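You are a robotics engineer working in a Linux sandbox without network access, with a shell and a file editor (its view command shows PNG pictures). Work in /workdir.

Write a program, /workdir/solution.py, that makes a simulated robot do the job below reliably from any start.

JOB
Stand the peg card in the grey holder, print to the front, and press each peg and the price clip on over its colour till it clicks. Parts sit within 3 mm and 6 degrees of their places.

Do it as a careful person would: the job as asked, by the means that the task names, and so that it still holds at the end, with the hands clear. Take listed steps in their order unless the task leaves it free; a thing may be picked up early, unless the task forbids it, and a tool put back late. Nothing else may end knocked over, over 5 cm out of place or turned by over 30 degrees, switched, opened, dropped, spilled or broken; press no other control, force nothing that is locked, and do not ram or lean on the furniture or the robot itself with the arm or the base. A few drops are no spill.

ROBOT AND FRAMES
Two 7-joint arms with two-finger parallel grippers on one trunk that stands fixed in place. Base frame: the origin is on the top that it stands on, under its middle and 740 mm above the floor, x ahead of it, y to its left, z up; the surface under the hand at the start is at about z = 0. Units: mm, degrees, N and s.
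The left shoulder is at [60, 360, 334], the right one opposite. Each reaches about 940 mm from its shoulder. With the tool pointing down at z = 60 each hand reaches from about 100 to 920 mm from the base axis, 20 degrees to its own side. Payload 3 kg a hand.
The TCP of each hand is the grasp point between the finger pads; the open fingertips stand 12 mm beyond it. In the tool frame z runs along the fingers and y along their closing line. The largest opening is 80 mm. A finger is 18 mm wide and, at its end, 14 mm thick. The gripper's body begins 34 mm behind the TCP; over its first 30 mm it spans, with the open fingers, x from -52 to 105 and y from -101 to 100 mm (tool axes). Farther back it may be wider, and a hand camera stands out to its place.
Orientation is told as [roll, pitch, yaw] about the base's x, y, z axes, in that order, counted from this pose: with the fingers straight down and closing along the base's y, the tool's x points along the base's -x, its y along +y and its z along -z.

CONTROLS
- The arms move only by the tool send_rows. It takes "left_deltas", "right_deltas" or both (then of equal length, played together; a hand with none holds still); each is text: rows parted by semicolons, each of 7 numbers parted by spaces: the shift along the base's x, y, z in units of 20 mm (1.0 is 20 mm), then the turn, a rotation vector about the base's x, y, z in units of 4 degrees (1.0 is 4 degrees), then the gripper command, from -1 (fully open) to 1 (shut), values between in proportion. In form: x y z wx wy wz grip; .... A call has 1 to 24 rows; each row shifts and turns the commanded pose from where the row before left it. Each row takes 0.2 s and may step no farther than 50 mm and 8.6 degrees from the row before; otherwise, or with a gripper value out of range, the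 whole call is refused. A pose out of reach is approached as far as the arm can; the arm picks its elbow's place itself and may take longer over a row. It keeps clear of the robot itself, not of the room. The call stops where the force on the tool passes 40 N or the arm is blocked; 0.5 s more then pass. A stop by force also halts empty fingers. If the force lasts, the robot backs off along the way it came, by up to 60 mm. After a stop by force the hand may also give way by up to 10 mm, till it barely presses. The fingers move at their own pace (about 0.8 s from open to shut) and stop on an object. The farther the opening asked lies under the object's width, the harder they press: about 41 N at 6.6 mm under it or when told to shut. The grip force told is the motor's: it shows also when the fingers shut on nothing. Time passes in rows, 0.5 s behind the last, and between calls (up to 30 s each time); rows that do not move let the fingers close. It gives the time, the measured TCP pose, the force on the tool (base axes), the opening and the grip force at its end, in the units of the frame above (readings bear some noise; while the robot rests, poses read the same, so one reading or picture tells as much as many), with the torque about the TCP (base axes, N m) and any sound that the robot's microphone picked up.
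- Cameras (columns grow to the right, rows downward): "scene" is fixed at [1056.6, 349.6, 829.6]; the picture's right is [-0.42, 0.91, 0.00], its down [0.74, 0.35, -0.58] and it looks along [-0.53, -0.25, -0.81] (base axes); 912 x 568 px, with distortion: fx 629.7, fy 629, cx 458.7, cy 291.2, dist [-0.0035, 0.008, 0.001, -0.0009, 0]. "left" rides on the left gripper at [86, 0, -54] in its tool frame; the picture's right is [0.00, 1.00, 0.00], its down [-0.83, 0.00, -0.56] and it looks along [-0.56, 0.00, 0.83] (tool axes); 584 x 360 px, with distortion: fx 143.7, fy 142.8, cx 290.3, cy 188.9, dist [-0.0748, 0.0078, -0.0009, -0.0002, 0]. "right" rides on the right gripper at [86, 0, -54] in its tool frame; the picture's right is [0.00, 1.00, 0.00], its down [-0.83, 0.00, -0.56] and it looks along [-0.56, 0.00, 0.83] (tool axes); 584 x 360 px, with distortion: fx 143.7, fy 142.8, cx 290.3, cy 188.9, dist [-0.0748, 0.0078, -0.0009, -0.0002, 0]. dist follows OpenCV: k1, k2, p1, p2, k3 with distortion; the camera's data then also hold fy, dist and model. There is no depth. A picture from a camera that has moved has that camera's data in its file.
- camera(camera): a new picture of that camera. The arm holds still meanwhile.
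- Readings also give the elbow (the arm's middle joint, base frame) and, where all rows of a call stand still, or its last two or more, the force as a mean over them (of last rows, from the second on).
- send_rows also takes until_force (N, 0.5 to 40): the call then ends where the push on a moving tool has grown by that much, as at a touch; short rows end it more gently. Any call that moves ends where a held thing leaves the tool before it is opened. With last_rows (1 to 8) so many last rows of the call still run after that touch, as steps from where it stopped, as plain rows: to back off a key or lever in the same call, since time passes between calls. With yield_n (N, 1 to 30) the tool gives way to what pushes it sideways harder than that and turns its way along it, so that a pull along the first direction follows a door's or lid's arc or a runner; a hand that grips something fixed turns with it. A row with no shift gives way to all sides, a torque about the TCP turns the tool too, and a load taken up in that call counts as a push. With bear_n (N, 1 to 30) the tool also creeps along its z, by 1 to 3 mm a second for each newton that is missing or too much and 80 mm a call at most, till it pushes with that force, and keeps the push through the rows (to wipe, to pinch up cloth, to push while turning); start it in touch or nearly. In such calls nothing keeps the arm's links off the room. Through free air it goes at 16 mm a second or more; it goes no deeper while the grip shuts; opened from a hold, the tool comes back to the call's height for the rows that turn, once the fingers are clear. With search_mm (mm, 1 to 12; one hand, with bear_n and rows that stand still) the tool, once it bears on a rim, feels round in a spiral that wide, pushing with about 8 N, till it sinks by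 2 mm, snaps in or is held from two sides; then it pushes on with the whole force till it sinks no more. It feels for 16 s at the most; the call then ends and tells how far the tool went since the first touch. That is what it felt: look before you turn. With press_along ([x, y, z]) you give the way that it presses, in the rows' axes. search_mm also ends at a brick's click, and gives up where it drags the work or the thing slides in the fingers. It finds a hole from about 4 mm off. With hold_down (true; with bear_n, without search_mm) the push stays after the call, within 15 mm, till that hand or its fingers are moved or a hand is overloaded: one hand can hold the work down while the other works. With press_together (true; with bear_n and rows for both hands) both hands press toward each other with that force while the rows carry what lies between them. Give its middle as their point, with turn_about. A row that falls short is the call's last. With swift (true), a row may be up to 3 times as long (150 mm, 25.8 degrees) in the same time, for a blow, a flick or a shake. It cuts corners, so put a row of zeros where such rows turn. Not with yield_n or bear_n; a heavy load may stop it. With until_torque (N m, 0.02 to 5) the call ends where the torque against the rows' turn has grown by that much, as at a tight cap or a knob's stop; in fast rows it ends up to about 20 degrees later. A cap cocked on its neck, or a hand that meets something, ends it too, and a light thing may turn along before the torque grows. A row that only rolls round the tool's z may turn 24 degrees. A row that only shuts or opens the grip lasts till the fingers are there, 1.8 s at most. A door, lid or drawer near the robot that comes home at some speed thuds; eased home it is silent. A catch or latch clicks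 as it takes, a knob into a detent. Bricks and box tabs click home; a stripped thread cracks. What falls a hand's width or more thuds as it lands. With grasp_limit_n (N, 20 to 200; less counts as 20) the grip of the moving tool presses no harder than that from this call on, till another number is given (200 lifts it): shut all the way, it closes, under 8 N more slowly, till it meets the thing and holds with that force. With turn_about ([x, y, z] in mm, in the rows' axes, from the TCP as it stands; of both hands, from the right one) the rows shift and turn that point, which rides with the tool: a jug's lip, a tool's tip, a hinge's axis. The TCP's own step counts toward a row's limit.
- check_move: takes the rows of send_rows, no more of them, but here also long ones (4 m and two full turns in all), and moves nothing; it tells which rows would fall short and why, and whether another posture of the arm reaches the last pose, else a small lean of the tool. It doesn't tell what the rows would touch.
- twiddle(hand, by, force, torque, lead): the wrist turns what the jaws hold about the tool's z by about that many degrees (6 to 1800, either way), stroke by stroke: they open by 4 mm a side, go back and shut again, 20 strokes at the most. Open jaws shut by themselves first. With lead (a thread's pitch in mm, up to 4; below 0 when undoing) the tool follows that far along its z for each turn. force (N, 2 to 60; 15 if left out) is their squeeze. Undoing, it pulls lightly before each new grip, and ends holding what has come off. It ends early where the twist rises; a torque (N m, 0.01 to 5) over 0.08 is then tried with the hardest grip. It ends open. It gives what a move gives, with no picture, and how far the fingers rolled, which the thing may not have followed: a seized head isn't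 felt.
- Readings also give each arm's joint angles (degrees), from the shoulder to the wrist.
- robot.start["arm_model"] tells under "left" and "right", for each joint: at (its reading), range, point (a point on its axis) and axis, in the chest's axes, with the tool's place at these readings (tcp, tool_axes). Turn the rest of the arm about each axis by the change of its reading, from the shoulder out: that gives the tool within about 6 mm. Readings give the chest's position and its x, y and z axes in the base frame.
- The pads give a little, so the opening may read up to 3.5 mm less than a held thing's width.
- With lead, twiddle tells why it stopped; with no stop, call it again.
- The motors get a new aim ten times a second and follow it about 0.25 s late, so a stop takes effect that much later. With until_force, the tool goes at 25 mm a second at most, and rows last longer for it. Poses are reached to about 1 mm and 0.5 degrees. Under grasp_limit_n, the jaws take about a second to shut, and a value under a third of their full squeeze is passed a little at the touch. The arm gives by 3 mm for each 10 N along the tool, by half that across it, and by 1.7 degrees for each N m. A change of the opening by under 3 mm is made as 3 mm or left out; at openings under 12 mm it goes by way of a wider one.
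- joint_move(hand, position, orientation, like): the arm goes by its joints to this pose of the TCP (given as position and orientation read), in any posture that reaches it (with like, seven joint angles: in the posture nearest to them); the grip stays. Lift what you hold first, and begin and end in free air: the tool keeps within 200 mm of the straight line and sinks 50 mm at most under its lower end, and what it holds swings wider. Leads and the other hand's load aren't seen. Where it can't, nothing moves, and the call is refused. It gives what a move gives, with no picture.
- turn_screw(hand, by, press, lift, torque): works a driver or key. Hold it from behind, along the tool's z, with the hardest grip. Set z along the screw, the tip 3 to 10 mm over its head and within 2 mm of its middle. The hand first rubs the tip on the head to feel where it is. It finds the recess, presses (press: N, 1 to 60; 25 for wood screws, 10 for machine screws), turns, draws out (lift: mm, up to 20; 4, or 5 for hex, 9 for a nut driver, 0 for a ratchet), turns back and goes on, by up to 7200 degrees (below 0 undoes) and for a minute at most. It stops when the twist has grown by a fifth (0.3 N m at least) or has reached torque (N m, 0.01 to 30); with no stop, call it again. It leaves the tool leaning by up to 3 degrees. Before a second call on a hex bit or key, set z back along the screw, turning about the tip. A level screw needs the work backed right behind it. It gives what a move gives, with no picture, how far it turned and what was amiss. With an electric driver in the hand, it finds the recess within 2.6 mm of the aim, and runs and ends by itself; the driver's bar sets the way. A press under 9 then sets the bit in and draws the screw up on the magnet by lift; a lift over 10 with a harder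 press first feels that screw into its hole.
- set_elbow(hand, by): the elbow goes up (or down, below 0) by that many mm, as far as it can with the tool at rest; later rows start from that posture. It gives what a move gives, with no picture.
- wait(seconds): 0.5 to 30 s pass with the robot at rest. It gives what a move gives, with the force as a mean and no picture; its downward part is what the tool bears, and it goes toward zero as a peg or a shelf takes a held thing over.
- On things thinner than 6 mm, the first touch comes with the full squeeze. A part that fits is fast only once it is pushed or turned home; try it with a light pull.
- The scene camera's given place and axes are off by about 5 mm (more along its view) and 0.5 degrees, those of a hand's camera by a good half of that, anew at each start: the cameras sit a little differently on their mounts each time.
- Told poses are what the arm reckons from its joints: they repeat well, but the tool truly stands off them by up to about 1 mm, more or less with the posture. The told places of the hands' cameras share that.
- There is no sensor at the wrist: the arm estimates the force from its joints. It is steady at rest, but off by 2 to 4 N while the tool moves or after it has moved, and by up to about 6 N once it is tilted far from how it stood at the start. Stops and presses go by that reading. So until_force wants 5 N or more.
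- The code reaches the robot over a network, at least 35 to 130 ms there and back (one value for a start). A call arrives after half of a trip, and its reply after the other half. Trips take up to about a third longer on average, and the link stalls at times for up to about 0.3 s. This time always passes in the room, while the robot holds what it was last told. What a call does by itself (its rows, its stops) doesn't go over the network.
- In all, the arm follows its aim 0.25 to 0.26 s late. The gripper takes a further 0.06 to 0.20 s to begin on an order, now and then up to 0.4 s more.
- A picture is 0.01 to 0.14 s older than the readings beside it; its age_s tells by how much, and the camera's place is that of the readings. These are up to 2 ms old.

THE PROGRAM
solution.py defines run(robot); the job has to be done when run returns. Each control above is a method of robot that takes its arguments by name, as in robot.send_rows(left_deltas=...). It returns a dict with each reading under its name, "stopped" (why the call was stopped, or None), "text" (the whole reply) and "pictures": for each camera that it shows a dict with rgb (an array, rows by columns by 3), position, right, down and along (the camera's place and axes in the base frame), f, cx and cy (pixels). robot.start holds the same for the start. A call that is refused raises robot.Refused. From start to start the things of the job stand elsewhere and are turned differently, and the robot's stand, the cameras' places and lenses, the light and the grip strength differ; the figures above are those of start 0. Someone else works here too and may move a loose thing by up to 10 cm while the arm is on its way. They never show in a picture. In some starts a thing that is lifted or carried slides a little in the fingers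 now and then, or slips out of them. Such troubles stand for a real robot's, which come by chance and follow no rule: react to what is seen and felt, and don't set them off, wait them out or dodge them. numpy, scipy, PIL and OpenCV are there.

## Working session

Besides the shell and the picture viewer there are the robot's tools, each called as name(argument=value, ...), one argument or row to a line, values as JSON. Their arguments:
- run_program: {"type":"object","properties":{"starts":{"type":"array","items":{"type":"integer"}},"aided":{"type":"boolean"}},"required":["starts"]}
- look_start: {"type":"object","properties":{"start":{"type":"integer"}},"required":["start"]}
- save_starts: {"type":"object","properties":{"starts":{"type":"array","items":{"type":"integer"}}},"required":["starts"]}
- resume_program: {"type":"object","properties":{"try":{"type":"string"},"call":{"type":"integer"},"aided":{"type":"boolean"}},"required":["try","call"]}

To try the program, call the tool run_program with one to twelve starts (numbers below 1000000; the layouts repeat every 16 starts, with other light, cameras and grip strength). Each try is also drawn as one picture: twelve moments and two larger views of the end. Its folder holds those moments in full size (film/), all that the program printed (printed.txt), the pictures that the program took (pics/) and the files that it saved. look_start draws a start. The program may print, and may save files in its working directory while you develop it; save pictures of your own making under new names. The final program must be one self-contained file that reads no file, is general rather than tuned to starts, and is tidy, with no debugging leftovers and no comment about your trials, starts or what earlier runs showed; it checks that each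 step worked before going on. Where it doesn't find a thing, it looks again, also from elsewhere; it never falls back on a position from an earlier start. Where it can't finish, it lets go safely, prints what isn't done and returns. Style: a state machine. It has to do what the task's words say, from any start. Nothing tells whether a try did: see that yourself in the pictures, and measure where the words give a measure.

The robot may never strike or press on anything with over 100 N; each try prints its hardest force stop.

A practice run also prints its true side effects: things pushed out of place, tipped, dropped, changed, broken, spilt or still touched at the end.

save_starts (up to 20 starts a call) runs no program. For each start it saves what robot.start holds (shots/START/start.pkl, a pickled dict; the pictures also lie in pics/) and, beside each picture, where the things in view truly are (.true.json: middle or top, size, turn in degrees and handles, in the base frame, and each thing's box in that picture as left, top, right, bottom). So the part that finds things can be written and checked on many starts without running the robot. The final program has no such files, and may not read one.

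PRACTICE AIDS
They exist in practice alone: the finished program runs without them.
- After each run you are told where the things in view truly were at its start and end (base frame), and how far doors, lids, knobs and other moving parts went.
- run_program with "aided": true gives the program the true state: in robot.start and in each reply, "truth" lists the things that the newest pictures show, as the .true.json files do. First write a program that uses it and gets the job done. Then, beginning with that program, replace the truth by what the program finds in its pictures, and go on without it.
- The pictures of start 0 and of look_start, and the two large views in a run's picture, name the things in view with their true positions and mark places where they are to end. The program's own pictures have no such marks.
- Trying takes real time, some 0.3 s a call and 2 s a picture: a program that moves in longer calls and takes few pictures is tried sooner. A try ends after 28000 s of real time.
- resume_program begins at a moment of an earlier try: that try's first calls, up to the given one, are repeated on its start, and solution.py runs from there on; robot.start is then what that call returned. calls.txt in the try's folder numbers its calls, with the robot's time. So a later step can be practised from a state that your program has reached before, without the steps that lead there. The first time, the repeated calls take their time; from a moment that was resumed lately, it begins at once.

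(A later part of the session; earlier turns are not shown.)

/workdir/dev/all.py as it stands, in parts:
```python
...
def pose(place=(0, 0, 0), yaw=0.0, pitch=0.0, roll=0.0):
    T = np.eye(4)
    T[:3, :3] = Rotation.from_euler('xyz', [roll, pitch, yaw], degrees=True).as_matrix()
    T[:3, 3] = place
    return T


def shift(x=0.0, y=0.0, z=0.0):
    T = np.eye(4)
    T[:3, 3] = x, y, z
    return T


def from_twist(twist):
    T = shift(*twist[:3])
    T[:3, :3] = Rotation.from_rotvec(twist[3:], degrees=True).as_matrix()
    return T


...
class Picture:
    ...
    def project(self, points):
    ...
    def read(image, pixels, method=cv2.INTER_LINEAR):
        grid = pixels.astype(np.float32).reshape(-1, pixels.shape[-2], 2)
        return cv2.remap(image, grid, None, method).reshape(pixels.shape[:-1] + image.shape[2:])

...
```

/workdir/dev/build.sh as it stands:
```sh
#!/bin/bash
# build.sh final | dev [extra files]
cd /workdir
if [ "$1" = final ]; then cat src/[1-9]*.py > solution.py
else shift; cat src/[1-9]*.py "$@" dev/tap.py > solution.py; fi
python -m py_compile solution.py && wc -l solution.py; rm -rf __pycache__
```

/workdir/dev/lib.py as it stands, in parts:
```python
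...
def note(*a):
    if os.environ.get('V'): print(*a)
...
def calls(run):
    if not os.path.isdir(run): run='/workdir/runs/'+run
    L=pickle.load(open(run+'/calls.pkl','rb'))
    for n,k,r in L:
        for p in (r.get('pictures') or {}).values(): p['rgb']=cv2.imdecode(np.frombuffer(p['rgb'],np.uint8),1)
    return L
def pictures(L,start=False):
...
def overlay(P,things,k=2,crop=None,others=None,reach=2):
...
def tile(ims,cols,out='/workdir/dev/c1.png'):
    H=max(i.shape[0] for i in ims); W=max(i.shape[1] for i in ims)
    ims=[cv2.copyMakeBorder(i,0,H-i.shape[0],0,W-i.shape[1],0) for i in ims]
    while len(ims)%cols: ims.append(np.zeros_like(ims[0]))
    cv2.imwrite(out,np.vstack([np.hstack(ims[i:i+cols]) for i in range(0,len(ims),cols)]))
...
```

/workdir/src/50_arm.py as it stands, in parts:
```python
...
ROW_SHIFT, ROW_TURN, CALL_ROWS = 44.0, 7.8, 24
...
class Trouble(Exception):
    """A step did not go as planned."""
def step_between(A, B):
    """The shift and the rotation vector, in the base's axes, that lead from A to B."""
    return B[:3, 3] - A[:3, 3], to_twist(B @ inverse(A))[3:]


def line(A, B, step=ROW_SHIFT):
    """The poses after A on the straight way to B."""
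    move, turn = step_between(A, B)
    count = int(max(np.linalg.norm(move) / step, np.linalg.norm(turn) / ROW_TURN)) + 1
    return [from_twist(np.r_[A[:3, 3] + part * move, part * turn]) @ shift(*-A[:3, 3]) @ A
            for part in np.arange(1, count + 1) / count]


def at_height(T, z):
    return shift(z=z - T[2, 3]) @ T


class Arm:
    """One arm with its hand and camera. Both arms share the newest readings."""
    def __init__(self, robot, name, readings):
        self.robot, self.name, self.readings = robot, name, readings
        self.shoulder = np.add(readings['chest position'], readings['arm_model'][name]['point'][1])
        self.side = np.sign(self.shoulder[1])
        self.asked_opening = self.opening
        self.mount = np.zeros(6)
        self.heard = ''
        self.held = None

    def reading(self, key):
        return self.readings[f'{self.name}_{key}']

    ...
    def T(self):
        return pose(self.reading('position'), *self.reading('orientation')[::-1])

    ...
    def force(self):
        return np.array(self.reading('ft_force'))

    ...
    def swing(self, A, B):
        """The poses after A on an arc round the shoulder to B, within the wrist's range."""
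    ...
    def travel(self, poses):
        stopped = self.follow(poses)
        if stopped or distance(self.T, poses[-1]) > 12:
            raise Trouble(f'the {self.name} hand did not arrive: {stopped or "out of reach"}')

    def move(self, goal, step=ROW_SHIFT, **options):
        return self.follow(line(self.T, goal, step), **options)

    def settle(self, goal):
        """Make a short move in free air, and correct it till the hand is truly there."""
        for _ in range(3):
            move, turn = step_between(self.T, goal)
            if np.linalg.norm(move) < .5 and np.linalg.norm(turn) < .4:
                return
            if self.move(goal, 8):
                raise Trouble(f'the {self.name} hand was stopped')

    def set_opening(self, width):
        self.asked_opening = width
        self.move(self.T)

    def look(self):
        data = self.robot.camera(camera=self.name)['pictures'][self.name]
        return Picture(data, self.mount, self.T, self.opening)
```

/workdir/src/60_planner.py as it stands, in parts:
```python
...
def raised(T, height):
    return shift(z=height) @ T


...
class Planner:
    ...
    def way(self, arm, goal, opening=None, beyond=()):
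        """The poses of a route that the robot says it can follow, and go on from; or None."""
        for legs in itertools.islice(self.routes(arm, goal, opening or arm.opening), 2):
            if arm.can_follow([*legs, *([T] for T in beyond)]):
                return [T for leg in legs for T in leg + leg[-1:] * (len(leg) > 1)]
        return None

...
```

View /workdir/runs/009_start11/film.png

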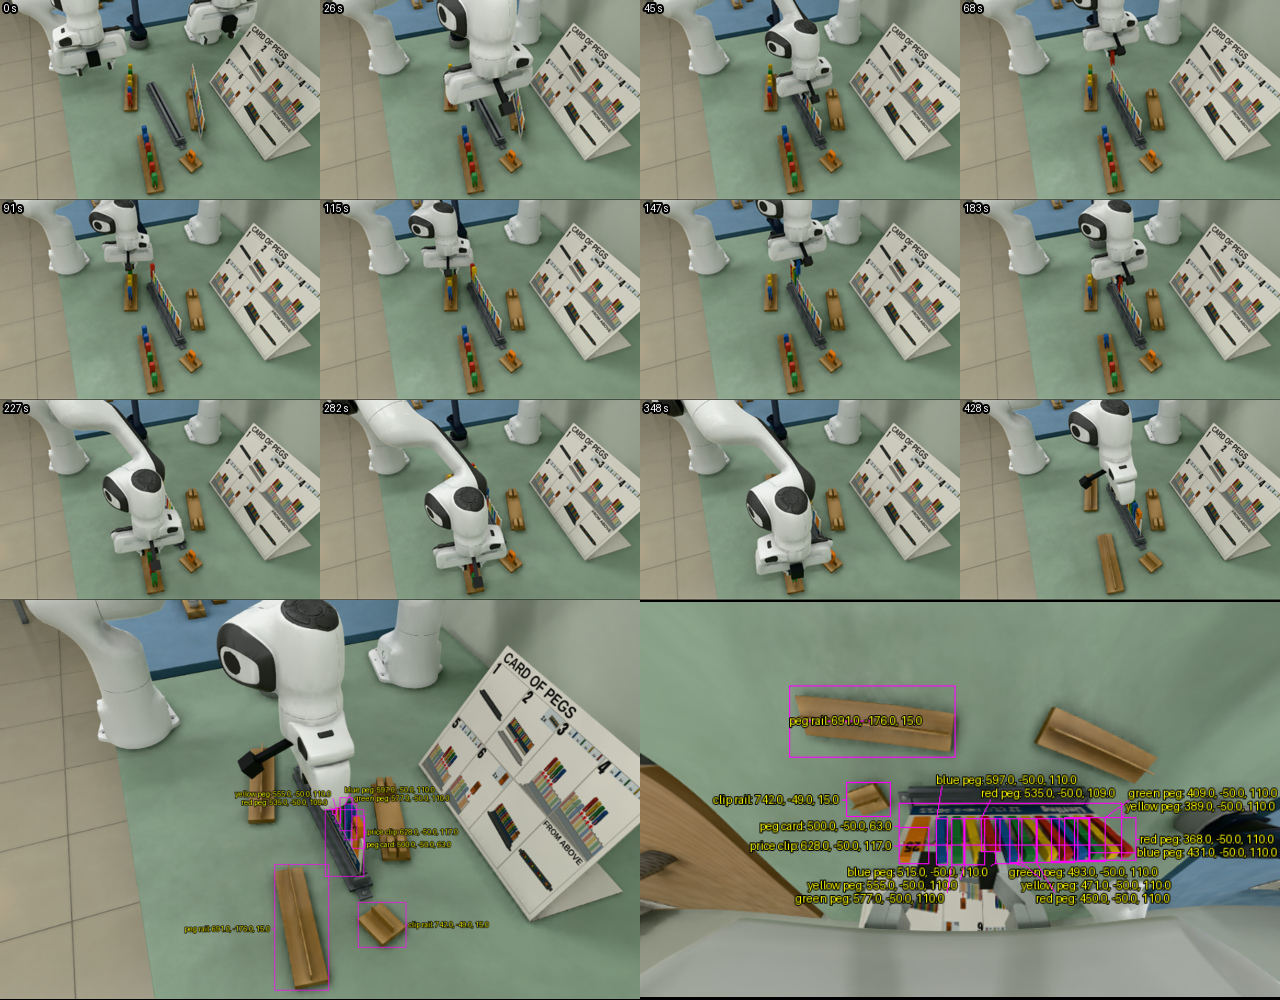

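```bash
cd /workdir/dev && cat > t2.py <<'E'
from lib import *
L=calls('009_start3')
for i,(n,k,r) in enumerate(L):
    for t in r.get('truth') or []:
        if t['name']=='peg card' and n=='camera' and i>17: print(i,{a:b for a,b in t.items() if a in('centre','yaw','tilt','foot_top_z','size')})
print(L[36][2]['text'][:700])
L=calls('009_start11')
print(L[-1][2]['truth'][1])
for t in sorted(L[-1][2]['truth'],key=lambda t:t['centre'][0]): print(t['name'],t['centre'],t['tilt'],t['foot_top_z'],end=' | ')
cmd=None; E=[]
for i,(n,k,r) in enumerate(L):
    if 'right_position' not in r: continue
    M=pose(r['right_position'],*r['right_orientation'][::-1])
    if cmd is None or r['stopped']: cmd=M; continue
    if n=='send_rows' and 'right_deltas' in k:
        for row in k['right_deltas'].split(';'):
            q=np.array(row.split(),float); p=cmd[:3,3]+q[:3]*20; cmd=from_twist(np.r_[0,0,0,q[3:6]*4])@cmd; cmd[:3,3]=p
        if abs(r['right_ft_force'][2])<5: E.append(np.r_[i,np.concatenate(step_between(cmd,M))])
E=np.array(E); print(); print(E[:,1:].mean(0),E[:,1:].std(0),np.abs(E[:,1:]).max(0)); print(E[::25])
E
python t2.py; awk '/STATE take_part 4/,/STATE take_part 5/' ../runs/009_start11/notes.txt | cut -c1-170
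```

```text
19 {'centre': [466.0, -2.0, 65.0], 'size': [300.0, 3.0, 110.0], 'yaw': 10.0, 'tilt': 0, 'foot_top_z': [10.0, 120.0]}
31 {'centre': [550.0, -99.0, 108.0], 'size': [300.0, 3.0, 110.0], 'yaw': 0.0, 'tilt': 0, 'foot_top_z': [52.0, 164.0]}
32 {'centre': [550.0, -99.0, 108.0], 'size': [300.0, 3.0, 110.0], 'yaw': 0.0, 'tilt': 0, 'foot_top_z': [52.0, 164.0]}
37 {'centre': [551.0, -100.0, 80.0], 'size': [300.0, 3.0, 110.0], 'yaw': 0.0, 'tilt': 1, 'foot_top_z': [23.0, 137.0]}
41 {'centre': [550.0, -100.0, 108.0], 'size': [300.0, 3.0, 110.0], 'yaw': 0.0, 'tilt': 0, 'foot_top_z': [52.0, 163.0]}
42 {'centre': [550.0, -100.0, 108.0], 'size': [300.0, 3.0, 110.0], 'yaw': 0.0, 'tilt': 0, 'foot_top_z': [52.0, 163.0]}
47 {'centre': [551.0, -100.0, 80.0], 'size': [300.0, 3.0, 110.0], 'yaw': 0.0, 'tilt': 1, 'foot_top_z': [22.0, 137.0]}
51 {'centre': [551.0, -99.0, 109.0], 'size': [300.0, 3.0, 110.0], 'yaw': 0.0, 'tilt': 1, 'foot_top_z': [51.0, 166.0]}
52 {'centre': [551.0, -99.0, 109.0], 'size': [300.0, 3.0, 110.0], 'yaw': 0.0, 'tilt': 1, 'foot_top_z': [51.0, 166.0]}
57 {'centre': [551.0, -99.0, 79.0], 'size': [300.0, 3.0, 110.0], 'yaw': 0.0, 'tilt': 2, 'foot_top_z': [19.0, 139.0]}
61 {'centre': [551.0, -99.0, 108.0], 'size': [300.0, 3.0, 110.0], 'yaw': 0.0, 'tilt': 1, 'foot_top_z': [49.0, 167.0]}
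62 {'centre': [551.0, -99.0, 108.0], 'size': [300.0, 3.0, 110.0], 'yaw': 0.0, 'tilt': 1, 'foot_top_z': [50.0, 167.0]}
67 {'centre': [551.0, -100.0, 79.0], 'size': [300.0, 3.0, 110.0], 'yaw': 0.0, 'tilt': 2, 'foot_top_z': [19.0, 139.0]}
71 {'centre': [551.0, -99.0, 108.0], 'size': [300.0, 3.0, 110.0], 'yaw': 0.0, 'tilt': 2, 'foot_top_z': [48.0, 168.0]}
72 {'centre': [551.0, -99.0, 108.0], 'size': [300.0, 3.0, 110.0], 'yaw': 0.0, 'tilt': 2, 'foot_top_z': [48.0, 168.0]}
75 {'centre': [552.0, -99.0, 79.0], 'size': [300.0, 3.0, 110.0], 'yaw': 0.0, 'tilt': 2, 'foot_top_z': [18.0, 140.0]}
79 {'centre': [552.0, -100.0, 107.0], 'size': [300.0, 3.0, 110.0], 'yaw': 0.0, 'tilt': 3, 'foot_top_z': [45.0, 169.0]}
80 {'centre': [552.0, -100.0, 107.0], 'size': [300.0, 3.0, 110.0], 'yaw': 0.0, 'tilt': 3, 'foot_top_z': [45.0, 170.0]}
time_s: 50.1
left_position: [460.3, 360.2, 470.2]
left_orientation: [0.0, 0.0, 0.0]
left_ft_force: [-1.2, -1.5, -0.7]
left_wrist_torque: [0.24, -0.12, -0.02]
left_gripper_width: 80.0
left_gripper_force: 0.1
left_joint angles: [15.3, -29.5, -11.9, 126.9, -5.9, 82.1, 5.7]
left_elbow: [-18.0, 399.0, 649.2]
right_position: [550.6, -99.6, 112.1]
right_orientation: [0.0, 0.3, -179.9]
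right_ft_force: [0.6, -0.6, -1.7]
right_wrist_torque: [-0.01, -0.01, -0.12]
right_gripper_width: 2.9
right_gripper_force: 27.1
right_joint angles: [21.8, 21.3, 6.0, 126.4, -4.3, 32.1, -149.1]
right_elbow: [234.0, -281.1, 599.1]
right joints allow a turn about the tool's z of: [310.0, -90.0]
chest position: [0.0, 0.0, 
{'name': 'red peg', 'centre': [368.0, -50.0, 110.0], 'size': [12.0, 17.0, 68.0], 'yaw': 0.0, 'tilt': 0, 'foot_top_z': [76.0, 144.0]}
red peg [368.0, -50.0, 110.0] 0 [76.0, 144.0] | yellow peg [389.0, -50.0, 110.0] 1 [76.0, 144.0] | green peg [409.0, -50.0, 110.0] 0 [76.0, 144.0] | blue peg [431.0, -50.0, 110.0] 0 [76.0, 144.0] | red peg [450.0, -50.0, 110.0] 4 [75.0, 144.0] | yellow peg [471.0, -50.0, 110.0] 7 [75.0, 144.0] | green peg [493.0, -50.0, 110.0] 0 [76.0, 144.0] | peg card [500.0, -50.0, 63.0] 0 [8.0, 118.0] | blue peg [515.0, -50.0, 110.0] 1 [76.0, 144.0] | red peg [535.0, -50.0, 109.0] 1 [75.0, 143.0] | yellow peg [555.0, -50.0, 110.0] 7 [75.0, 144.0] | green peg [577.0, -50.0, 110.0] 3 [76.0, 144.0] | blue peg [597.0, -50.0, 110.0] 7 [75.0, 144.0] | price clip [628.0, -50.0, 117.0] 0 [91.0, 143.0] | peg rail [691.0, -176.0, 15.0] 0 [0.0, 30.0] | clip rail [742.0, -49.0, 15.0] 0 [0.0, 30.0] | 
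[-0.28  0.05  0.41  0.03 -0.05  0.16] [0.56 0.61 0.86 0.22 0.26 0.23] [2.08 1.79 3.81 0.53 0.77 0.69]
[[  1.    -0.6    0.    -0.4    0.     0.     0.  ]
 [ 49.    -0.11  -0.49  -0.4    0.12   0.38   0.38]
 [ 95.    -1.    -0.63   0.9   -0.24   0.27   0.12]
 [133.     0.34  -1.01   0.03  -0.25   0.35  -0.02]
 [180.    -0.09   0.36   0.81  -0.22  -0.07   0.53]
 [227.    -0.34   0.64   1.73   0.07  -0.55   0.58]
 [272.    -0.57   0.09   0.2    0.24   0.01  -0.13]
 [310.     0.05   0.08  -0.62  -0.24   0.18  -0.07]
 [360.    -1.17   0.82   0.12   0.53  -0.05   0.2 ]]
STATE take_part 4
  #166 check every row is in reach
  #167 t190 r [359.7, -144.8, 111.1] [0.3, 0.0, 72.9] F [-0.6, -0.6, 2.8] w 23.2 0.0   
  #168 camera right
hover yellow peg dict_values([np.float64(1.0)]) [ 0.33  0.67  0.    0.    0.   -0.04] [ 0.   0.  66.5  0.   0.  90. ]
  #169 t192 r [360.2, -144.9, 103.0] [0.3, 0.0, 73.0] F [0.7, -0.4, 3.3] w 23.2 0.1   
  #170 t193 r [360.0, -144.9, 78.7] [-0.2, 0.1, 73.0] F [-0.4, 0.5, 1.8] w 23.2 0.1 {'until_force': 9}  
  #171 t194 r [360.0, -145.0, 78.8] [-0.2, 0.1, 73.0] F [-0.4, 0.4, 2.1] w 11.5 24.0   
  #172 t195 r [360.0, -144.9, 110.4] [-0.2, 0.0, 73.0] F [0.0, -0.5, -0.7] w 11.5 24.2   
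STATE put_on 5
  #173 check every row is in reach
  #174 t198 r [472.3, -50.8, 205.6] [0.1, -0.6, 90.1] F [-0.6, -0.7, 2.1] w 11.5 23.5   
  #175 camera right
inhand dict_values([np.float64(1.0)]) [-0.8   0.    1.37 -0.    0.02 -0.  ]
  #176 t199 r [471.2, -50.1, 193.5] [0.2, -0.1, 90.1] F [-0.6, -0.1, 2.3] w 11.5 23.6   
  #177 t200 r [470.7, -51.0, 193.8] [-0.2, 0.1, 90.1] F [-0.9, 0.5, 2.3] w 11.5 23.8   
  #178 t201 r [472.0, -50.6, 193.7] [0.1, -0.6, 90.2] F [-2.5, -0.6, 2.1] w 11.5 24.1   
  #179 t203 r [471.7, -50.1, 161.3] [0.1, -0.1, 90.1] F [0.7, -1.3, 5.1] w 11.5 23.9 {'until_force': 7}  
  #180 t204 r [471.6, -50.0, 160.2] [0.0, -0.1, 90.2] F [-0.2, -0.7, 2.3] w 23.6 0.0   
  #181 t205 r [471.5, -50.5, 192.4] [0.0, -0.1, 90.1] F [-1.4, 1.0, -0.2] w 23.6 0.1   
STATE press_on_top 5
  #182 check every row is in reach
  #183 t209 r [471.4, -50.3, 187.3] [-0.4, 0.0, -179.9] F [-0.3, -0.4, 2.9] w 23.6 0.0   
  #184 t210 r [471.4, -50.3, 187.3] [-0.4, 0.0, -179.9] F [-0.3, -0.4, 2.9] w 0.0 16.4   
  #185 t211 r [471.9, -50.6, 176.6] [-0.3, 0.0, -179.9] F [0.2, 0.4, 1.9] w 0.0 16.0   
  #186 t212 r [471.9, -50.6, 176.9] [-0.4, 0.0, -179.9] F [0.1, 0.4, 1.9] w 0.0 16.8   
  #187 t213 r [473.0, -49.7, 161.3] [0.0, 0.1, -179.9] F [-0.8, 0.5, 18.7] w 0.0 16.3 {'until_force': 25}  
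  #188 t214 r [473.1, -49.5, 161.1] [-0.1, 0.2, -179.9] F [-0.1, 0.4, 22.8] w 0.0 16.7   
  #189 t215 r [473.8, -48.7, 160.9] [-0.1, 0.3, -179.9] F [-0.6, -0.4, 26.7] w 0.0 16.8   
  #190 t216 r [474.3, -48.7, 160.8] [-0.1, 0.3, -179.9] F [-0.3, -0.2, 28.5] w 0.0 16.5   
  #191 t216 r [474.7, -48.0, 160.7] [0.0, 0.7, -179.9] F [0.1, 0.2, 31.7] w 0.0 16.8   
  #192 t217 r [475.5, -49.3, 156.3] [0.1, 0.6, 180.0] F [-1.3, -3.5, 32.2] w 0.0 16.5   
  #193 t218 r [476.1, -48.3, 155.6] [0.0, 0.8, -180.0] F [3.3, 0.6, 29.4] w 0.0 16.5   
  #194 t219 r [476.8, -48.1, 155.4] [-0.1, 0.9, 180.0] F [4.0, 1.1, 31.7] w 0.0 16.3   
  #195 t219 r [476.9, -48.2, 155.2] [-0.1, 1.0, 179.9] F [5.1, 0.9, 36.0] w 0.0 16.7  snap 
press True -0.0008280058899572396 34.1
  #196 t220 r [473.3, -49.0, 156.4] [0.1, 0.5, -179.9] F [1.4, 0.3, 18.6] w 0.0 17.2  pop 
  #197 t221 r [469.3, -52.5, 178.9] [-0.2, -0.5, -179.9] F [0.4, 1.5, 0.0] w 0.0 17.0  snap 
STATE take_part 5
```

```bash
cd /workdir/dev && cat > t2.py <<'E'
from lib import *
ims=[]
for run in ('009_start3','009_start11'):
    L=calls(run); P=pictures(L)
    a,b=P[5],P[6]
    ims.append(overlay(a,[],2,(140,0,440,300)))
    u,v=b.project(np.array([[525,-70,100.]]))[0].astype(int); ims.append(overlay(b,[],2,(u-150,v-150,u+150,v+150)))
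tile(ims,2)
print(calls('009_start3')[36][2]['stopped'])
for s in range(16):
    p=pickle.load(open(f'../shots/{s}/start.pkl','rb'))['pictures']['scene']; print(s,p['position'].round(),round(p['f']),end='; ')
E
python t2.py
```

```text
stopped in row 6 (right hand): the force on the tool changed by as much as was asked; the commanded pose now lies on the row's line, as far along as the tool got
0 [1057.  350.  830.] 630; 1 [1293. -755.  865.] 772; 2 [1069. -624.  631.] 772; 3 [1188. -314.  795.] 772; 4 [1067. -509.  735.] 698; 5 [1394. -411.  941.] 772; 6 [1517. -449.  821.] 772; 7 [ 987. -424.  736.] 647; 8 [ 893. -580.  854.] 772; 9 [ 992. -382.  811.] 658; 10 [1095. -374.  790.] 605; 11 [1138. -310.  756.] 743; 12 [1052. -554.  622.] 678; 13 [ 1027. -1048.   919.] 772; 14 [956. 306. 878.] 619; 15 [-544.    2.  856.] 772; 
```

View /workdir/dev/c1.png

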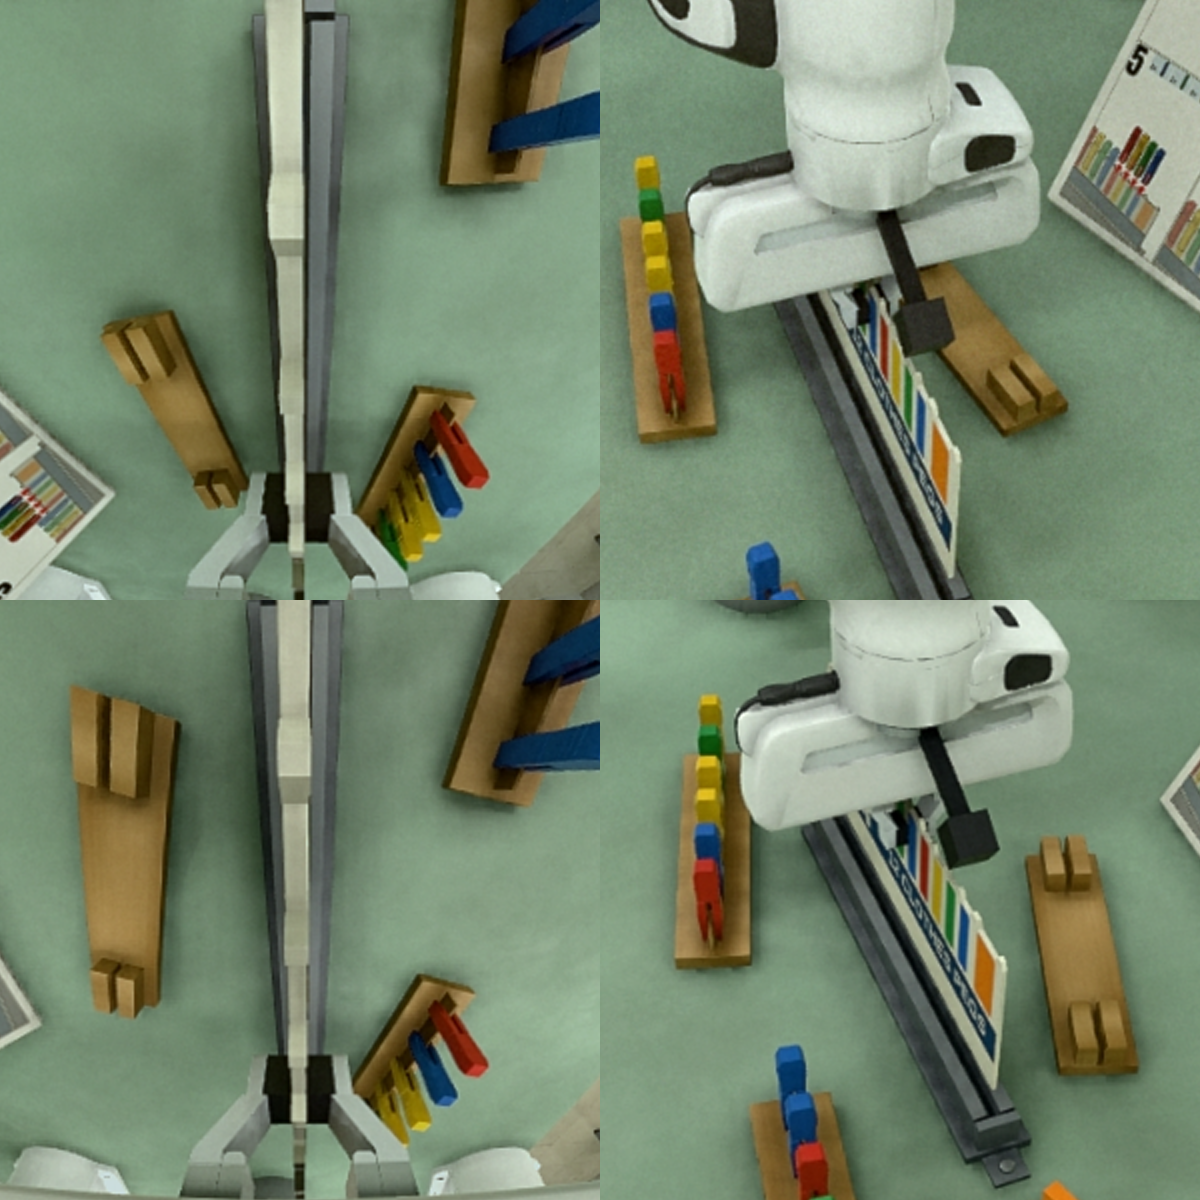

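```bash
cd /workdir && cat > dev/e7.py <<'E'
def run(robot):
    R=dict(robot.start); R['arm_model']={'right':{'point':[0,[60,-360,0]]}}
    a=Arm(robot,'right',R); a.asked_opening=0
    def tr():
        a.look(); t=[t for t in robot.truth if t['name']=='peg card'][0]; note('CARD',t['centre'],t['tilt'],t['foot_top_z'])
    for x in (549.8,549,548.2,547.2,551.2,554.5):
        a.settle(pose((x,-99.5,122),180)); note('X',x)
        for z in (117,115,113,111,109,107,103):
            a.move(pose((x,-99.5,z),180))
            if a.force[2]>4: break
        a.move(pose((x,-99.5,122),180)); tr()
    a.settle(pose((551.5,-99.5,122),180)); a.move(pose((551.5,-99.5,96),180),3,until_force=6); tr(); a.set_opening(20); tr()
E
dev/build.sh dev dev/e7.py
```

```text
1245 solution.py
```

resume_program(
  try="009_start3",
  call=35,
  aided=true,
)

```text
start 3: the program ran to its end; ended at 106 s after 73 calls; force stops 0; side effects: none; picture: runs/010_start3/film.png
truly, at the start (base frame, mm): peg card middle [466.0, -2.0, 65.0], turned 10.0 degrees; red peg middle [481.0, -215.0, 46.0], turned -9.0 degrees; yellow peg middle [303.0, -187.0, 46.0], turned -9.0 degrees; green peg middle [774.0, -192.0, 46.0], turned 5.0 degrees; blue peg middle [702.0, -199.0, 46.0], turned 5.0 degrees; red peg middle [810.0, -189.0, 46.0], turned 5.0 degrees; yellow peg middle [410.0, -204.0, 46.0], turned -9.0 degrees; green peg middle [338.0, -192.0, 46.0], turned -9.0 degrees; blue peg middle [666.0, -202.0, 46.0], turned 5.0 degrees; red peg middle [738.0, -196.0, 46.0], turned 5.0 degrees; yellow peg middle [374.0, -198.0, 46.0], turned -9.0 degrees; green peg middle [846.0, -186.0, 46.0], turned 5.0 degrees; blue peg middle [445.0, -209.0, 46.0], turned -9.0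 degrees; price clip middle [812.0, -3.0, 38.0], turned 32.0 degrees; card rest middle [466.0, -2.0, 14.0], turned 10.0 degrees; leaflet middle [517.0, 276.0, 133.0], turned 20.0 degrees
truly, at the end (base frame, mm): peg card middle [549.0, -100.0, 74.0], turned 0.0 degrees; red peg middle [481.0, -215.0, 46.0], turned -9.0 degrees; yellow peg middle [303.0, -187.0, 46.0], turned -9.0 degrees; green peg middle [774.0, -192.0, 46.0], turned 5.0 degrees; blue peg middle [702.0, -199.0, 46.0], turned 5.0 degrees; red peg middle [810.0, -189.0, 46.0], turned 5.0 degrees; yellow peg middle [410.0, -204.0, 46.0], turned -9.0 degrees; green peg middle [338.0, -192.0, 46.0], turned -9.0 degrees; blue peg middle [666.0, -202.0, 46.0], turned 5.0 degrees; red peg middle [738.0, -196.0, 46.0], turned 5.0 degrees; yellow peg middle [374.0, -198.0, 46.0], turned -9.0 degrees; green peg middle [846.0, -186.0, 46.0], turned 5.0 degrees; blue peg middle [445.0, -209.0, 46.0], turned -9.0 degrees; price clip middle [812.0, -3.0, 38.0], turned 32.0 degrees; card rest middle [466.0, -2.0, 14.0], turned 10.0 degrees; peg rail middle [392.0, -201.0, 15.0], turned -9.0 degrees
```

```bash
cd /workdir/dev && cat > t2.py <<'E'
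from lib import *
L=calls(sorted(glob.glob('../runs/010*'))[0])
for n,k,r in L[1:]:
    if n=='camera':
        t=[t for t in r['truth'] if t['name']=='peg card'][0]; print('   CARD',t['centre'],t['tilt'],t['foot_top_z'])
    elif r['right_position'][2]<119: print(r['right_position'],r['right_orientation'][1],r['right_ft_force'],r['right_wrist_torque'],r.get('heard',''))
E
python t2.py
```

```text
[549.5, -99.9, 116.9] 0.3 [-0.2, -1.0, 0.8] [0.07, -0.16, -0.33] 
[550.0, -99.3, 115.6] 0.2 [0.0, -0.8, 0.5] [0.21, -0.04, -0.2] 
[550.1, -99.3, 112.9] -0.4 [0.0, 1.2, -0.2] [-0.07, 0.05, -0.06] 
[549.7, -99.9, 110.6] 0.3 [0.7, 0.4, 1.3] [0.02, 0.03, -0.36] 
[550.3, -99.3, 109.1] -0.1 [0.7, -1.9, 0.7] [0.04, -0.08, -0.28] 
[549.9, -99.6, 107.1] 0.0 [2.0, 0.0, 0.9] [-0.06, 0.09, -0.21] 
[549.1, -99.6, 103.3] 0.0 [2.9, 0.2, 2.9] [-0.03, 0.19, -0.34] 
   CARD [550.0, -99.0, 89.0] 0 [33.0, 145.0]
[549.0, -99.6, 116.6] 0.0 [0.2, 0.2, -1.0] [0.16, -0.01, -0.16] 
[548.8, -99.6, 114.9] 0.0 [0.7, 0.1, -1.9] [0.13, 0.01, -0.05] 
[549.3, -99.6, 113.2] 0.0 [1.5, -1.0, -1.1] [0.16, 0.1, 0.02] 
[549.1, -99.9, 110.9] 0.0 [0.9, -1.0, -1.1] [0.23, 0.07, 0.08] 
[549.1, -99.8, 109.1] 0.0 [0.9, 0.0, 0.2] [0.18, 0.1, -0.14] 
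[548.6, -99.4, 106.9] 0.1 [1.5, -0.5, 0.5] [0.07, -0.1, -0.2] 
[549.1, -99.2, 103.0] 0.0 [0.9, -1.0, 0.2] [0.05, -0.12, -0.28] 
   CARD [549.0, -99.0, 89.0] 0 [34.0, 145.0]
[548.5, -100.2, 116.6] 0.0 [1.1, 0.7, 0.6] [0.0, 0.13, -0.13] 
[548.2, -99.7, 115.5] 0.1 [0.8, -1.0, -0.5] [0.16, 0.16, -0.14] 
[549.0, -99.2, 114.1] -0.4 [2.3, -1.0, 1.3] [0.11, 0.19, -0.11] 
[549.8, -99.2, 112.9] -0.2 [6.2, -0.6, 5.3] [-0.08, 0.22, -0.19] 
[545.0, -99.6, 118.4] 0.6 [2.0, -0.7, -2.1] [0.09, 0.17, -0.15] 
   CARD [545.0, -100.0, 86.0] 0 [31.0, 142.0]
[547.0, -99.4, 117.7] 0.2 [-0.5, -0.4, 0.2] [0.12, -0.04, -0.16] 
[547.2, -99.7, 115.5] -0.2 [0.9, 0.3, 2.1] [-0.01, 0.18, -0.18] 
[546.8, -99.5, 113.0] -0.1 [0.9, -0.8, 1.9] [0.21, 0.29, -0.13] 
[547.7, -99.7, 111.2] -0.1 [1.0, 0.5, 3.3] [0.11, 0.31, -0.14] 
[547.7, -99.7, 109.2] -0.1 [1.7, -0.6, 4.2] [0.21, 0.42, -0.14] 
   CARD [544.0, -99.0, 88.0] 3 [26.0, 151.0]
[550.6, -99.3, 117.6] -0.2 [-0.7, -0.1, 1.2] [0.23, -0.05, -0.08] 
[551.0, -100.3, 114.4] -0.1 [-0.7, 1.1, -0.1] [0.1, -0.1, -0.18] 
[551.7, -99.4, 113.3] -0.1 [0.2, 0.0, 0.9] [0.13, -0.09, -0.13] 
[550.6, -99.2, 111.3] -0.1 [0.1, 0.5, 0.5] [0.04, 0.02, -0.21] 
[551.6, -99.5, 108.9] 0.0 [0.2, -0.5, 0.6] [0.08, -0.11, -0.35] 
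[550.9, -99.7, 107.7] -0.2 [1.7, -0.5, 1.7] [0.05, 0.15, -0.21] 
[551.4, -99.4, 106.2] -0.4 [-1.0, -1.3, 9.9] [0.02, 0.29, -0.18] 
[550.7, -99.5, 117.6] 0.8 [-0.2, -0.8, -3.9] [0.01, -0.11, -0.25] 
   CARD [549.0, -100.0, 86.0] 3 [23.0, 149.0]
[554.2, -98.9, 116.3] 0.0 [2.0, 0.2, -0.9] [0.05, 0.08, -0.17] 
[554.2, -99.2, 115.5] -0.1 [2.5, 0.9, 0.3] [0.05, 0.18, -0.13] 
[554.6, -100.3, 113.3] 0.1 [0.4, -0.3, 1.4] [0.06, -0.11, -0.21] 
[555.0, -99.1, 110.9] -0.1 [0.9, -0.2, 0.9] [0.1, -0.08, -0.22] 
[553.8, -99.5, 108.9] -0.1 [1.1, -0.9, -0.2] [0.13, -0.07, -0.22] 
[555.0, -99.8, 107.1] 0.2 [0.9, -0.9, 0.9] [-0.1, -0.11, -0.39] 
[554.6, -100.0, 104.2] 0.5 [1.5, -1.1, 2.0] [-0.12, -0.31, -0.3] 
   CARD [551.0, -100.0, 89.0] 5 [22.0, 155.0]
[551.7, -99.6, 106.2] -0.1 [0.2, -0.7, 1.1] [0.16, 0.11, -0.1] 
   CARD [549.0, -100.0, 74.0] 4 [8.0, 140.0]
[551.7, -99.6, 106.3] -0.1 [0.1, -0.7, 0.9] [0.18, -0.01, -0.16] 
   CARD [549.0, -100.0, 74.0] 4 [8.0, 140.0]
```

```bash
cd /workdir && python - <<'E'
p='src/50_arm.py'; s=open(p).read()
s=s.replace("        self.held = None\n\n    def reading","        self.held = None\n        self.strain = np.zeros(6)       # by how much the commanded pose leads the hand\n\n    def reading")
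a=s.index("    def settle(self, goal):"); b=s.index("    def set_opening")
s=s[:a]+'''    def settle(self, goal, within=.8):
        """Make a short move in free air, and correct it if the hand is not quite there."""
        for _ in range(2):
            move, turn = step_between(self.T, goal)
            if max(np.linalg.norm(move), np.linalg.norm(turn)) > within and self.move(goal, 8):
                raise Trouble(f'the {self.name} hand was stopped')

    def push(self, goal):
        """Move a few mm against a load, under which the arm gives way."""
        stopped = self.move(goal, 3)
        self.strain = (self.strain + np.concatenate(step_between(self.T, goal))) * (not stopped)
        return stopped

    def relax(self):
        """Take the load off that pushing has built up, and stay in place."""
        self.move(stepped(self.T, *-self.strain.reshape(2, 3)), 4)
        self.strain = np.zeros(6)

'''+s[b:]
s=s.replace('''def line(A, B, step=ROW_SHIFT):''','''def stepped(T, move, turn):
    return from_twist(np.r_[T[:3, 3] + move, turn]) @ shift(*-T[:3, 3]) @ T


def line(A, B, step=ROW_SHIFT):''')
s=s.replace('''    return [from_twist(np.r_[A[:3, 3] + part * move, part * turn]) @ shift(*-A[:3, 3]) @ A
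            for part in np.arange(1, count + 1) / count]''','''    return [stepped(A, part * move, part * turn) for part in np.arange(1, count + 1) / count]''')
open(p,'w').write(s)
E
cat > dev/e7.py <<'E'
def run(robot):
    R=dict(robot.start); R['arm_model']={'right':{'point':[0,[60,-360,0]]}}
    a=Arm(robot,'right',R)
    def tr():
        a.look(); note('PEG',[(t['centre'],t['tilt'],t['foot_top_z']) for t in robot.truth if t['name'][-3:]=='peg' and 440<t['centre'][0]<490 and t['centre'][2]>80])
    tr(); a.asked_opening=32
    home=pose((471.3,-50,75+38),180)
    a.travel(a.swing(a.T,raised(home,75))); tr()
    a.move(raised(home,18),6,until_force=9); a.settle(raised(home,18)); tr(); a.set_opening(0); tr()
    for i in range(12):
        a.push(at_height(home,a.T[2,3]-4))
        if 'snap' in a.heard or a.force[2]>33: break
    tr(); a.push(at_height(home,a.T[2,3]-3)); tr(); a.relax(); tr(); a.set_opening(32); a.move(raised(home,60),16); tr()
E
dev/build.sh dev dev/e7.py
```

```text
1259 solution.py
```

resume_program(
  try="009_start11",
  call=181,
  aided=true,
)

```text
start 11: the program ran to its end; ended at 226 s after 25 calls; force stops 1, the hardest at 40 N; side effects: none; picture: runs/011_start11/film.png
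truly, at the start (base frame, mm): peg card middle [531.0, 67.0, 65.0], turned -18.0 degrees; red peg middle [429.0, -166.0, 46.0], turned -17.0 degrees; yellow peg middle [257.0, -114.0, 46.0], turned -17.0 degrees; green peg middle [709.0, -179.0, 46.0], turned -9.0 degrees; blue peg middle [638.0, -168.0, 46.0], turned -9.0 degrees; red peg middle [744.0, -184.0, 46.0], turned -9.0 degrees; yellow peg middle [360.0, -145.0, 46.0], turned -17.0 degrees; green peg middle [291.0, -125.0, 46.0], turned -17.0 degrees; blue peg middle [602.0, -163.0, 46.0], turned -9.0 degrees; red peg middle [673.0, -174.0, 46.0], turned -9.0 degrees; yellow peg middle [326.0, -135.0, 46.0], turned -17.0 degrees; green peg middle [780.0, -190.0, 46.0], turned -9.0 degrees; blue peg middle [395.0, -156.0, 46.0], turned -17.0 degrees; price clip middle [741.0, -49.0, 38.0], turned 18.0 degrees; peg rail middle [343.0, -140.0, 15.0], turned -17.0 degrees; leaflet middle [615.0, 289.0, 133.0], turned -2.0 degrees
truly, at the end (base frame, mm): peg card middle [500.0, -50.0, 63.0], turned 0.0 degrees; red peg middle [367.0, -50.0, 110.0], turned 0.0 degrees; yellow peg middle [388.0, -50.0, 110.0], turned 0.0 degrees; green peg middle [709.0, -179.0, 46.0], turned -9.0 degrees; blue peg middle [638.0, -168.0, 46.0], turned -9.0 degrees; red peg middle [744.0, -184.0, 46.0], turned -9.0 degrees; yellow peg middle [467.0, -50.0, 115.0], turned 0.0 degrees; green peg middle [409.0, -50.0, 110.0], turned 0.0 degrees; blue peg middle [430.0, -50.0, 110.0], turned 1.0 degrees; red peg middle [450.0, -50.0, 110.0], turned 0.0 degrees; yellow peg middle [326.0, -135.0, 46.0], turned -17.0 degrees; green peg middle [780.0, -190.0, 46.0], turned -9.0 degrees; blue peg middle [395.0, -156.0, 46.0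], turned -17.0 degrees; price clip middle [741.0, -49.0, 38.0], turned 18.0 degrees; card rest middle [531.0, 67.0, 14.0], turned -18.0 degrees; peg rail middle [343.0, -140.0, 15.0], turned -17.0 degrees
```

```bash
cd /workdir && grep -v camera runs/011*/notes.txt | cut -c1-170
```

```text
PEG [([466.0, -50.0, 128.0], 11, [93.0, 163.0]), ([451.0, -50.0, 110.0], 1, [75.0, 144.0])]
  #2 t208 r [471.3, -50.9, 187.2] [0.0, 0.1, 179.9] F [0.0, 1.1, 1.6] w 32.5 0.2   
PEG [([466.0, -50.0, 128.0], 11, [93.0, 163.0]), ([451.0, -50.0, 110.0], 1, [75.0, 144.0])]
  #4 t211 r [472.0, -49.6, 131.4] [0.0, 0.1, 179.9] F [-0.9, 0.9, 1.9] w 32.5 0.1 {'until_force': 9}  
  #5 t212 r [470.9, -49.2, 131.6] [0.0, 0.1, 179.9] F [-0.5, 0.8, 1.6] w 32.5 0.1   
  #6 t212 r [471.7, -50.5, 130.5] [0.0, 0.1, 179.9] F [-0.6, 1.3, 2.6] w 32.5 0.0   
PEG [([466.0, -50.0, 128.0], 11, [93.0, 163.0]), ([451.0, -50.0, 110.0], 1, [75.0, 144.0])]
  #8 t214 r [471.7, -50.4, 130.6] [0.0, 0.1, 179.9] F [-0.6, 1.3, 2.8] w 15.8 23.9   
PEG [([466.0, -51.0, 128.0], 11, [93.0, 163.0]), ([451.0, -51.0, 110.0], 1, [75.0, 144.0])]
  #10 t215 r [471.6, -49.8, 128.8] [0.0, -0.2, -179.7] F [-0.5, 0.0, 6.2] w 15.8 23.9   
  #11 t216 r [471.4, -50.3, 126.3] [0.0, 0.1, 180.0] F [0.1, -0.1, 10.5] w 15.8 23.5   
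  #12 t217 r [471.6, -50.1, 122.5] [-0.1, 0.1, 180.0] F [-0.5, 0.5, 11.3] w 15.8 24.1   
  #13 t218 r [471.6, -50.2, 118.8] [-0.1, 0.1, 180.0] F [-0.1, 0.2, 11.0] w 15.8 23.7   
  #14 t218 r [471.7, -49.1, 117.4] [-0.1, 0.0, -180.0] F [-1.6, -1.9, 18.4] w 15.8 23.9   
  #15 t220 r [472.2, -49.0, 116.4] [-0.1, -0.2, -179.9] F [0.6, -0.9, 23.2] w 16.1 23.8   
  #16 t220 r [472.4, -49.3, 114.5] [0.0, -0.1, -179.8] F [-0.1, -0.3, 28.9] w 15.8 23.8   
  #17 t221 r [472.3, -49.3, 114.5] [0.0, 0.0, 179.8] F [0.4, -0.1, 37.3] w 15.8 24.0   
PEG [([467.0, -49.0, 114.0], 6, [80.0, 149.0]), ([450.0, -49.0, 109.0], 3, [75.0, 144.0])]
  #19 t222 r [472.1, -49.2, 114.8] [0.0, 0.0, 179.8] F [-1.2, 0.5, 2.3] w 15.8 24.0   stopped in row 2 (right hand): the force on the tool passed its limit at 40 N (the r
PEG [([467.0, -49.0, 115.0], 6, [80.0, 149.0]), ([450.0, -49.0, 110.0], 3, [75.0, 144.0])]
  #21 t223 r [472.1, -49.2, 114.8] [0.0, 0.0, 179.8] F [-1.5, 0.6, 2.9] w 15.8 23.9   
PEG [([467.0, -49.0, 115.0], 6, [80.0, 149.0]), ([450.0, -49.0, 110.0], 3, [75.0, 144.0])]
  #23 t224 r [472.4, -48.8, 114.8] [0.0, 0.1, 179.8] F [-1.2, 0.4, 4.1] w 31.9 0.0   
  #24 t226 r [471.1, -50.0, 172.9] [-0.1, 0.0, 179.8] F [0.6, 1.2, -0.7] w 31.9 0.1   
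PEG [([467.0, -50.0, 115.0], 5, [80.0, 149.0]), ([450.0, -50.0, 110.0], 3, [75.0, 144.0])]
```

```bash
cd /workdir && cat > dev/e7.py <<'E'
def run(robot):
    R=dict(robot.start); R['arm_model']={'right':{'point':[0,[60,-360,0]]}}
    a=Arm(robot,'right',R); a.asked_opening=0
    def tr():
        a.look(); note('PEG',[(t['centre'],t['tilt'],t['foot_top_z']) for t in robot.truth if t['name'][-3:]=='peg' and 480<t['centre'][0]<590 and t['centre'][2]>80])
    home=pose((534.3,-50,75+66.5),90)
    a.move(raised(home,55)); a.settle(raised(home,52)); a.move(raised(home,19),5,until_force=7); tr()
    def down(h):
        for i in range(12):
            if a.T[2,3]<home[2,3]+h+.5 or a.force[2]>33: break
            a.push(at_height(home,max(a.T[2,3]-3,home[2,3]+h-1)))
        a.relax()
    for h in (13,10):
        down(h); tr(); a.set_opening(20); tr(); robot.wait(seconds=10); tr(); a.set_opening(0)
    a.set_opening(20); a.move(raised(home,40),10)
    home=pose((534.3,-50,75+60),180); a.asked_opening=32
    a.travel(a.swing(a.T,raised(home,50))); a.move(raised(home,10),6,until_force=9); a.settle(raised(home,10)); a.set_opening(0); tr()
    for i in range(12):
        a.push(at_height(home,a.T[2,3]-3))
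        if 'snap' in a.heard or a.force[2]>33: break
    tr(); a.push(at_height(home,a.T[2,3]-3)); tr(); a.relax(); tr()
    for d in (2.5,-2.5,0):
        for i in range(2): a.push(shift(d,0,-1)@home)
        a.relax(); tr()
    a.set_opening(32); a.move(raised(home,60),16); tr()
E
dev/build.sh dev dev/e7.py
```

```text
1271 solution.py
```

resume_program(
  try="009_start11",
  call=174,
  aided=true,
)

```text
start 11: the program ran to its end; ended at 264 s after 58 calls; force stops 0; side effects: none; picture: runs/012_start11/film.png
truly, at the start (base frame, mm): peg card middle [531.0, 67.0, 65.0], turned -18.0 degrees; red peg middle [429.0, -166.0, 46.0], turned -17.0 degrees; yellow peg middle [257.0, -114.0, 46.0], turned -17.0 degrees; green peg middle [709.0, -179.0, 46.0], turned -9.0 degrees; blue peg middle [638.0, -168.0, 46.0], turned -9.0 degrees; red peg middle [744.0, -184.0, 46.0], turned -9.0 degrees; yellow peg middle [360.0, -145.0, 46.0], turned -17.0 degrees; green peg middle [291.0, -125.0, 46.0], turned -17.0 degrees; blue peg middle [602.0, -163.0, 46.0], turned -9.0 degrees; red peg middle [673.0, -174.0, 46.0], turned -9.0 degrees; yellow peg middle [326.0, -135.0, 46.0], turned -17.0 degrees; green peg middle [780.0, -190.0, 46.0], turned -9.0 degrees; blue peg middle [395.0, -156.0, 46.0], turned -17.0 degrees; price clip middle [741.0, -49.0, 38.0], turned 18.0 degrees; peg rail middle [343.0, -140.0, 15.0], turned -17.0 degrees; leaflet middle [615.0, 289.0, 133.0], turned -2.0 degrees
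truly, at the end (base frame, mm): peg card middle [500.0, -50.0, 63.0], turned 0.0 degrees; red peg middle [367.0, -50.0, 110.0], turned 0.0 degrees; yellow peg middle [388.0, -50.0, 110.0], turned 0.0 degrees; green peg middle [709.0, -179.0, 46.0], turned -9.0 degrees; blue peg middle [638.0, -168.0, 46.0], turned -9.0 degrees; red peg middle [744.0, -184.0, 46.0], turned -9.0 degrees; yellow peg middle [534.0, -50.0, 109.0], turned 0.0 degrees; green peg middle [409.0, -50.0, 110.0], turned 0.0 degrees; blue peg middle [430.0, -50.0, 110.0], turned 0.0 degrees; red peg middle [451.0, -50.0, 110.0], turned 0.0 degrees; yellow peg middle [326.0, -135.0, 46.0], turned -17.0 degrees; green peg middle [780.0, -190.0, 46.0], turned -9.0 degrees; blue peg middle [395.0, -156.0, 46.0], turned -17.0 degrees; price clip middle [741.0, -49.0, 38.0], turned 18.0 degrees; card rest middle [531.0, 67.0, 14.0], turned -18.0 degrees; peg rail middle [691.0, -176.0, 15.0], turned -9.0 degrees
```

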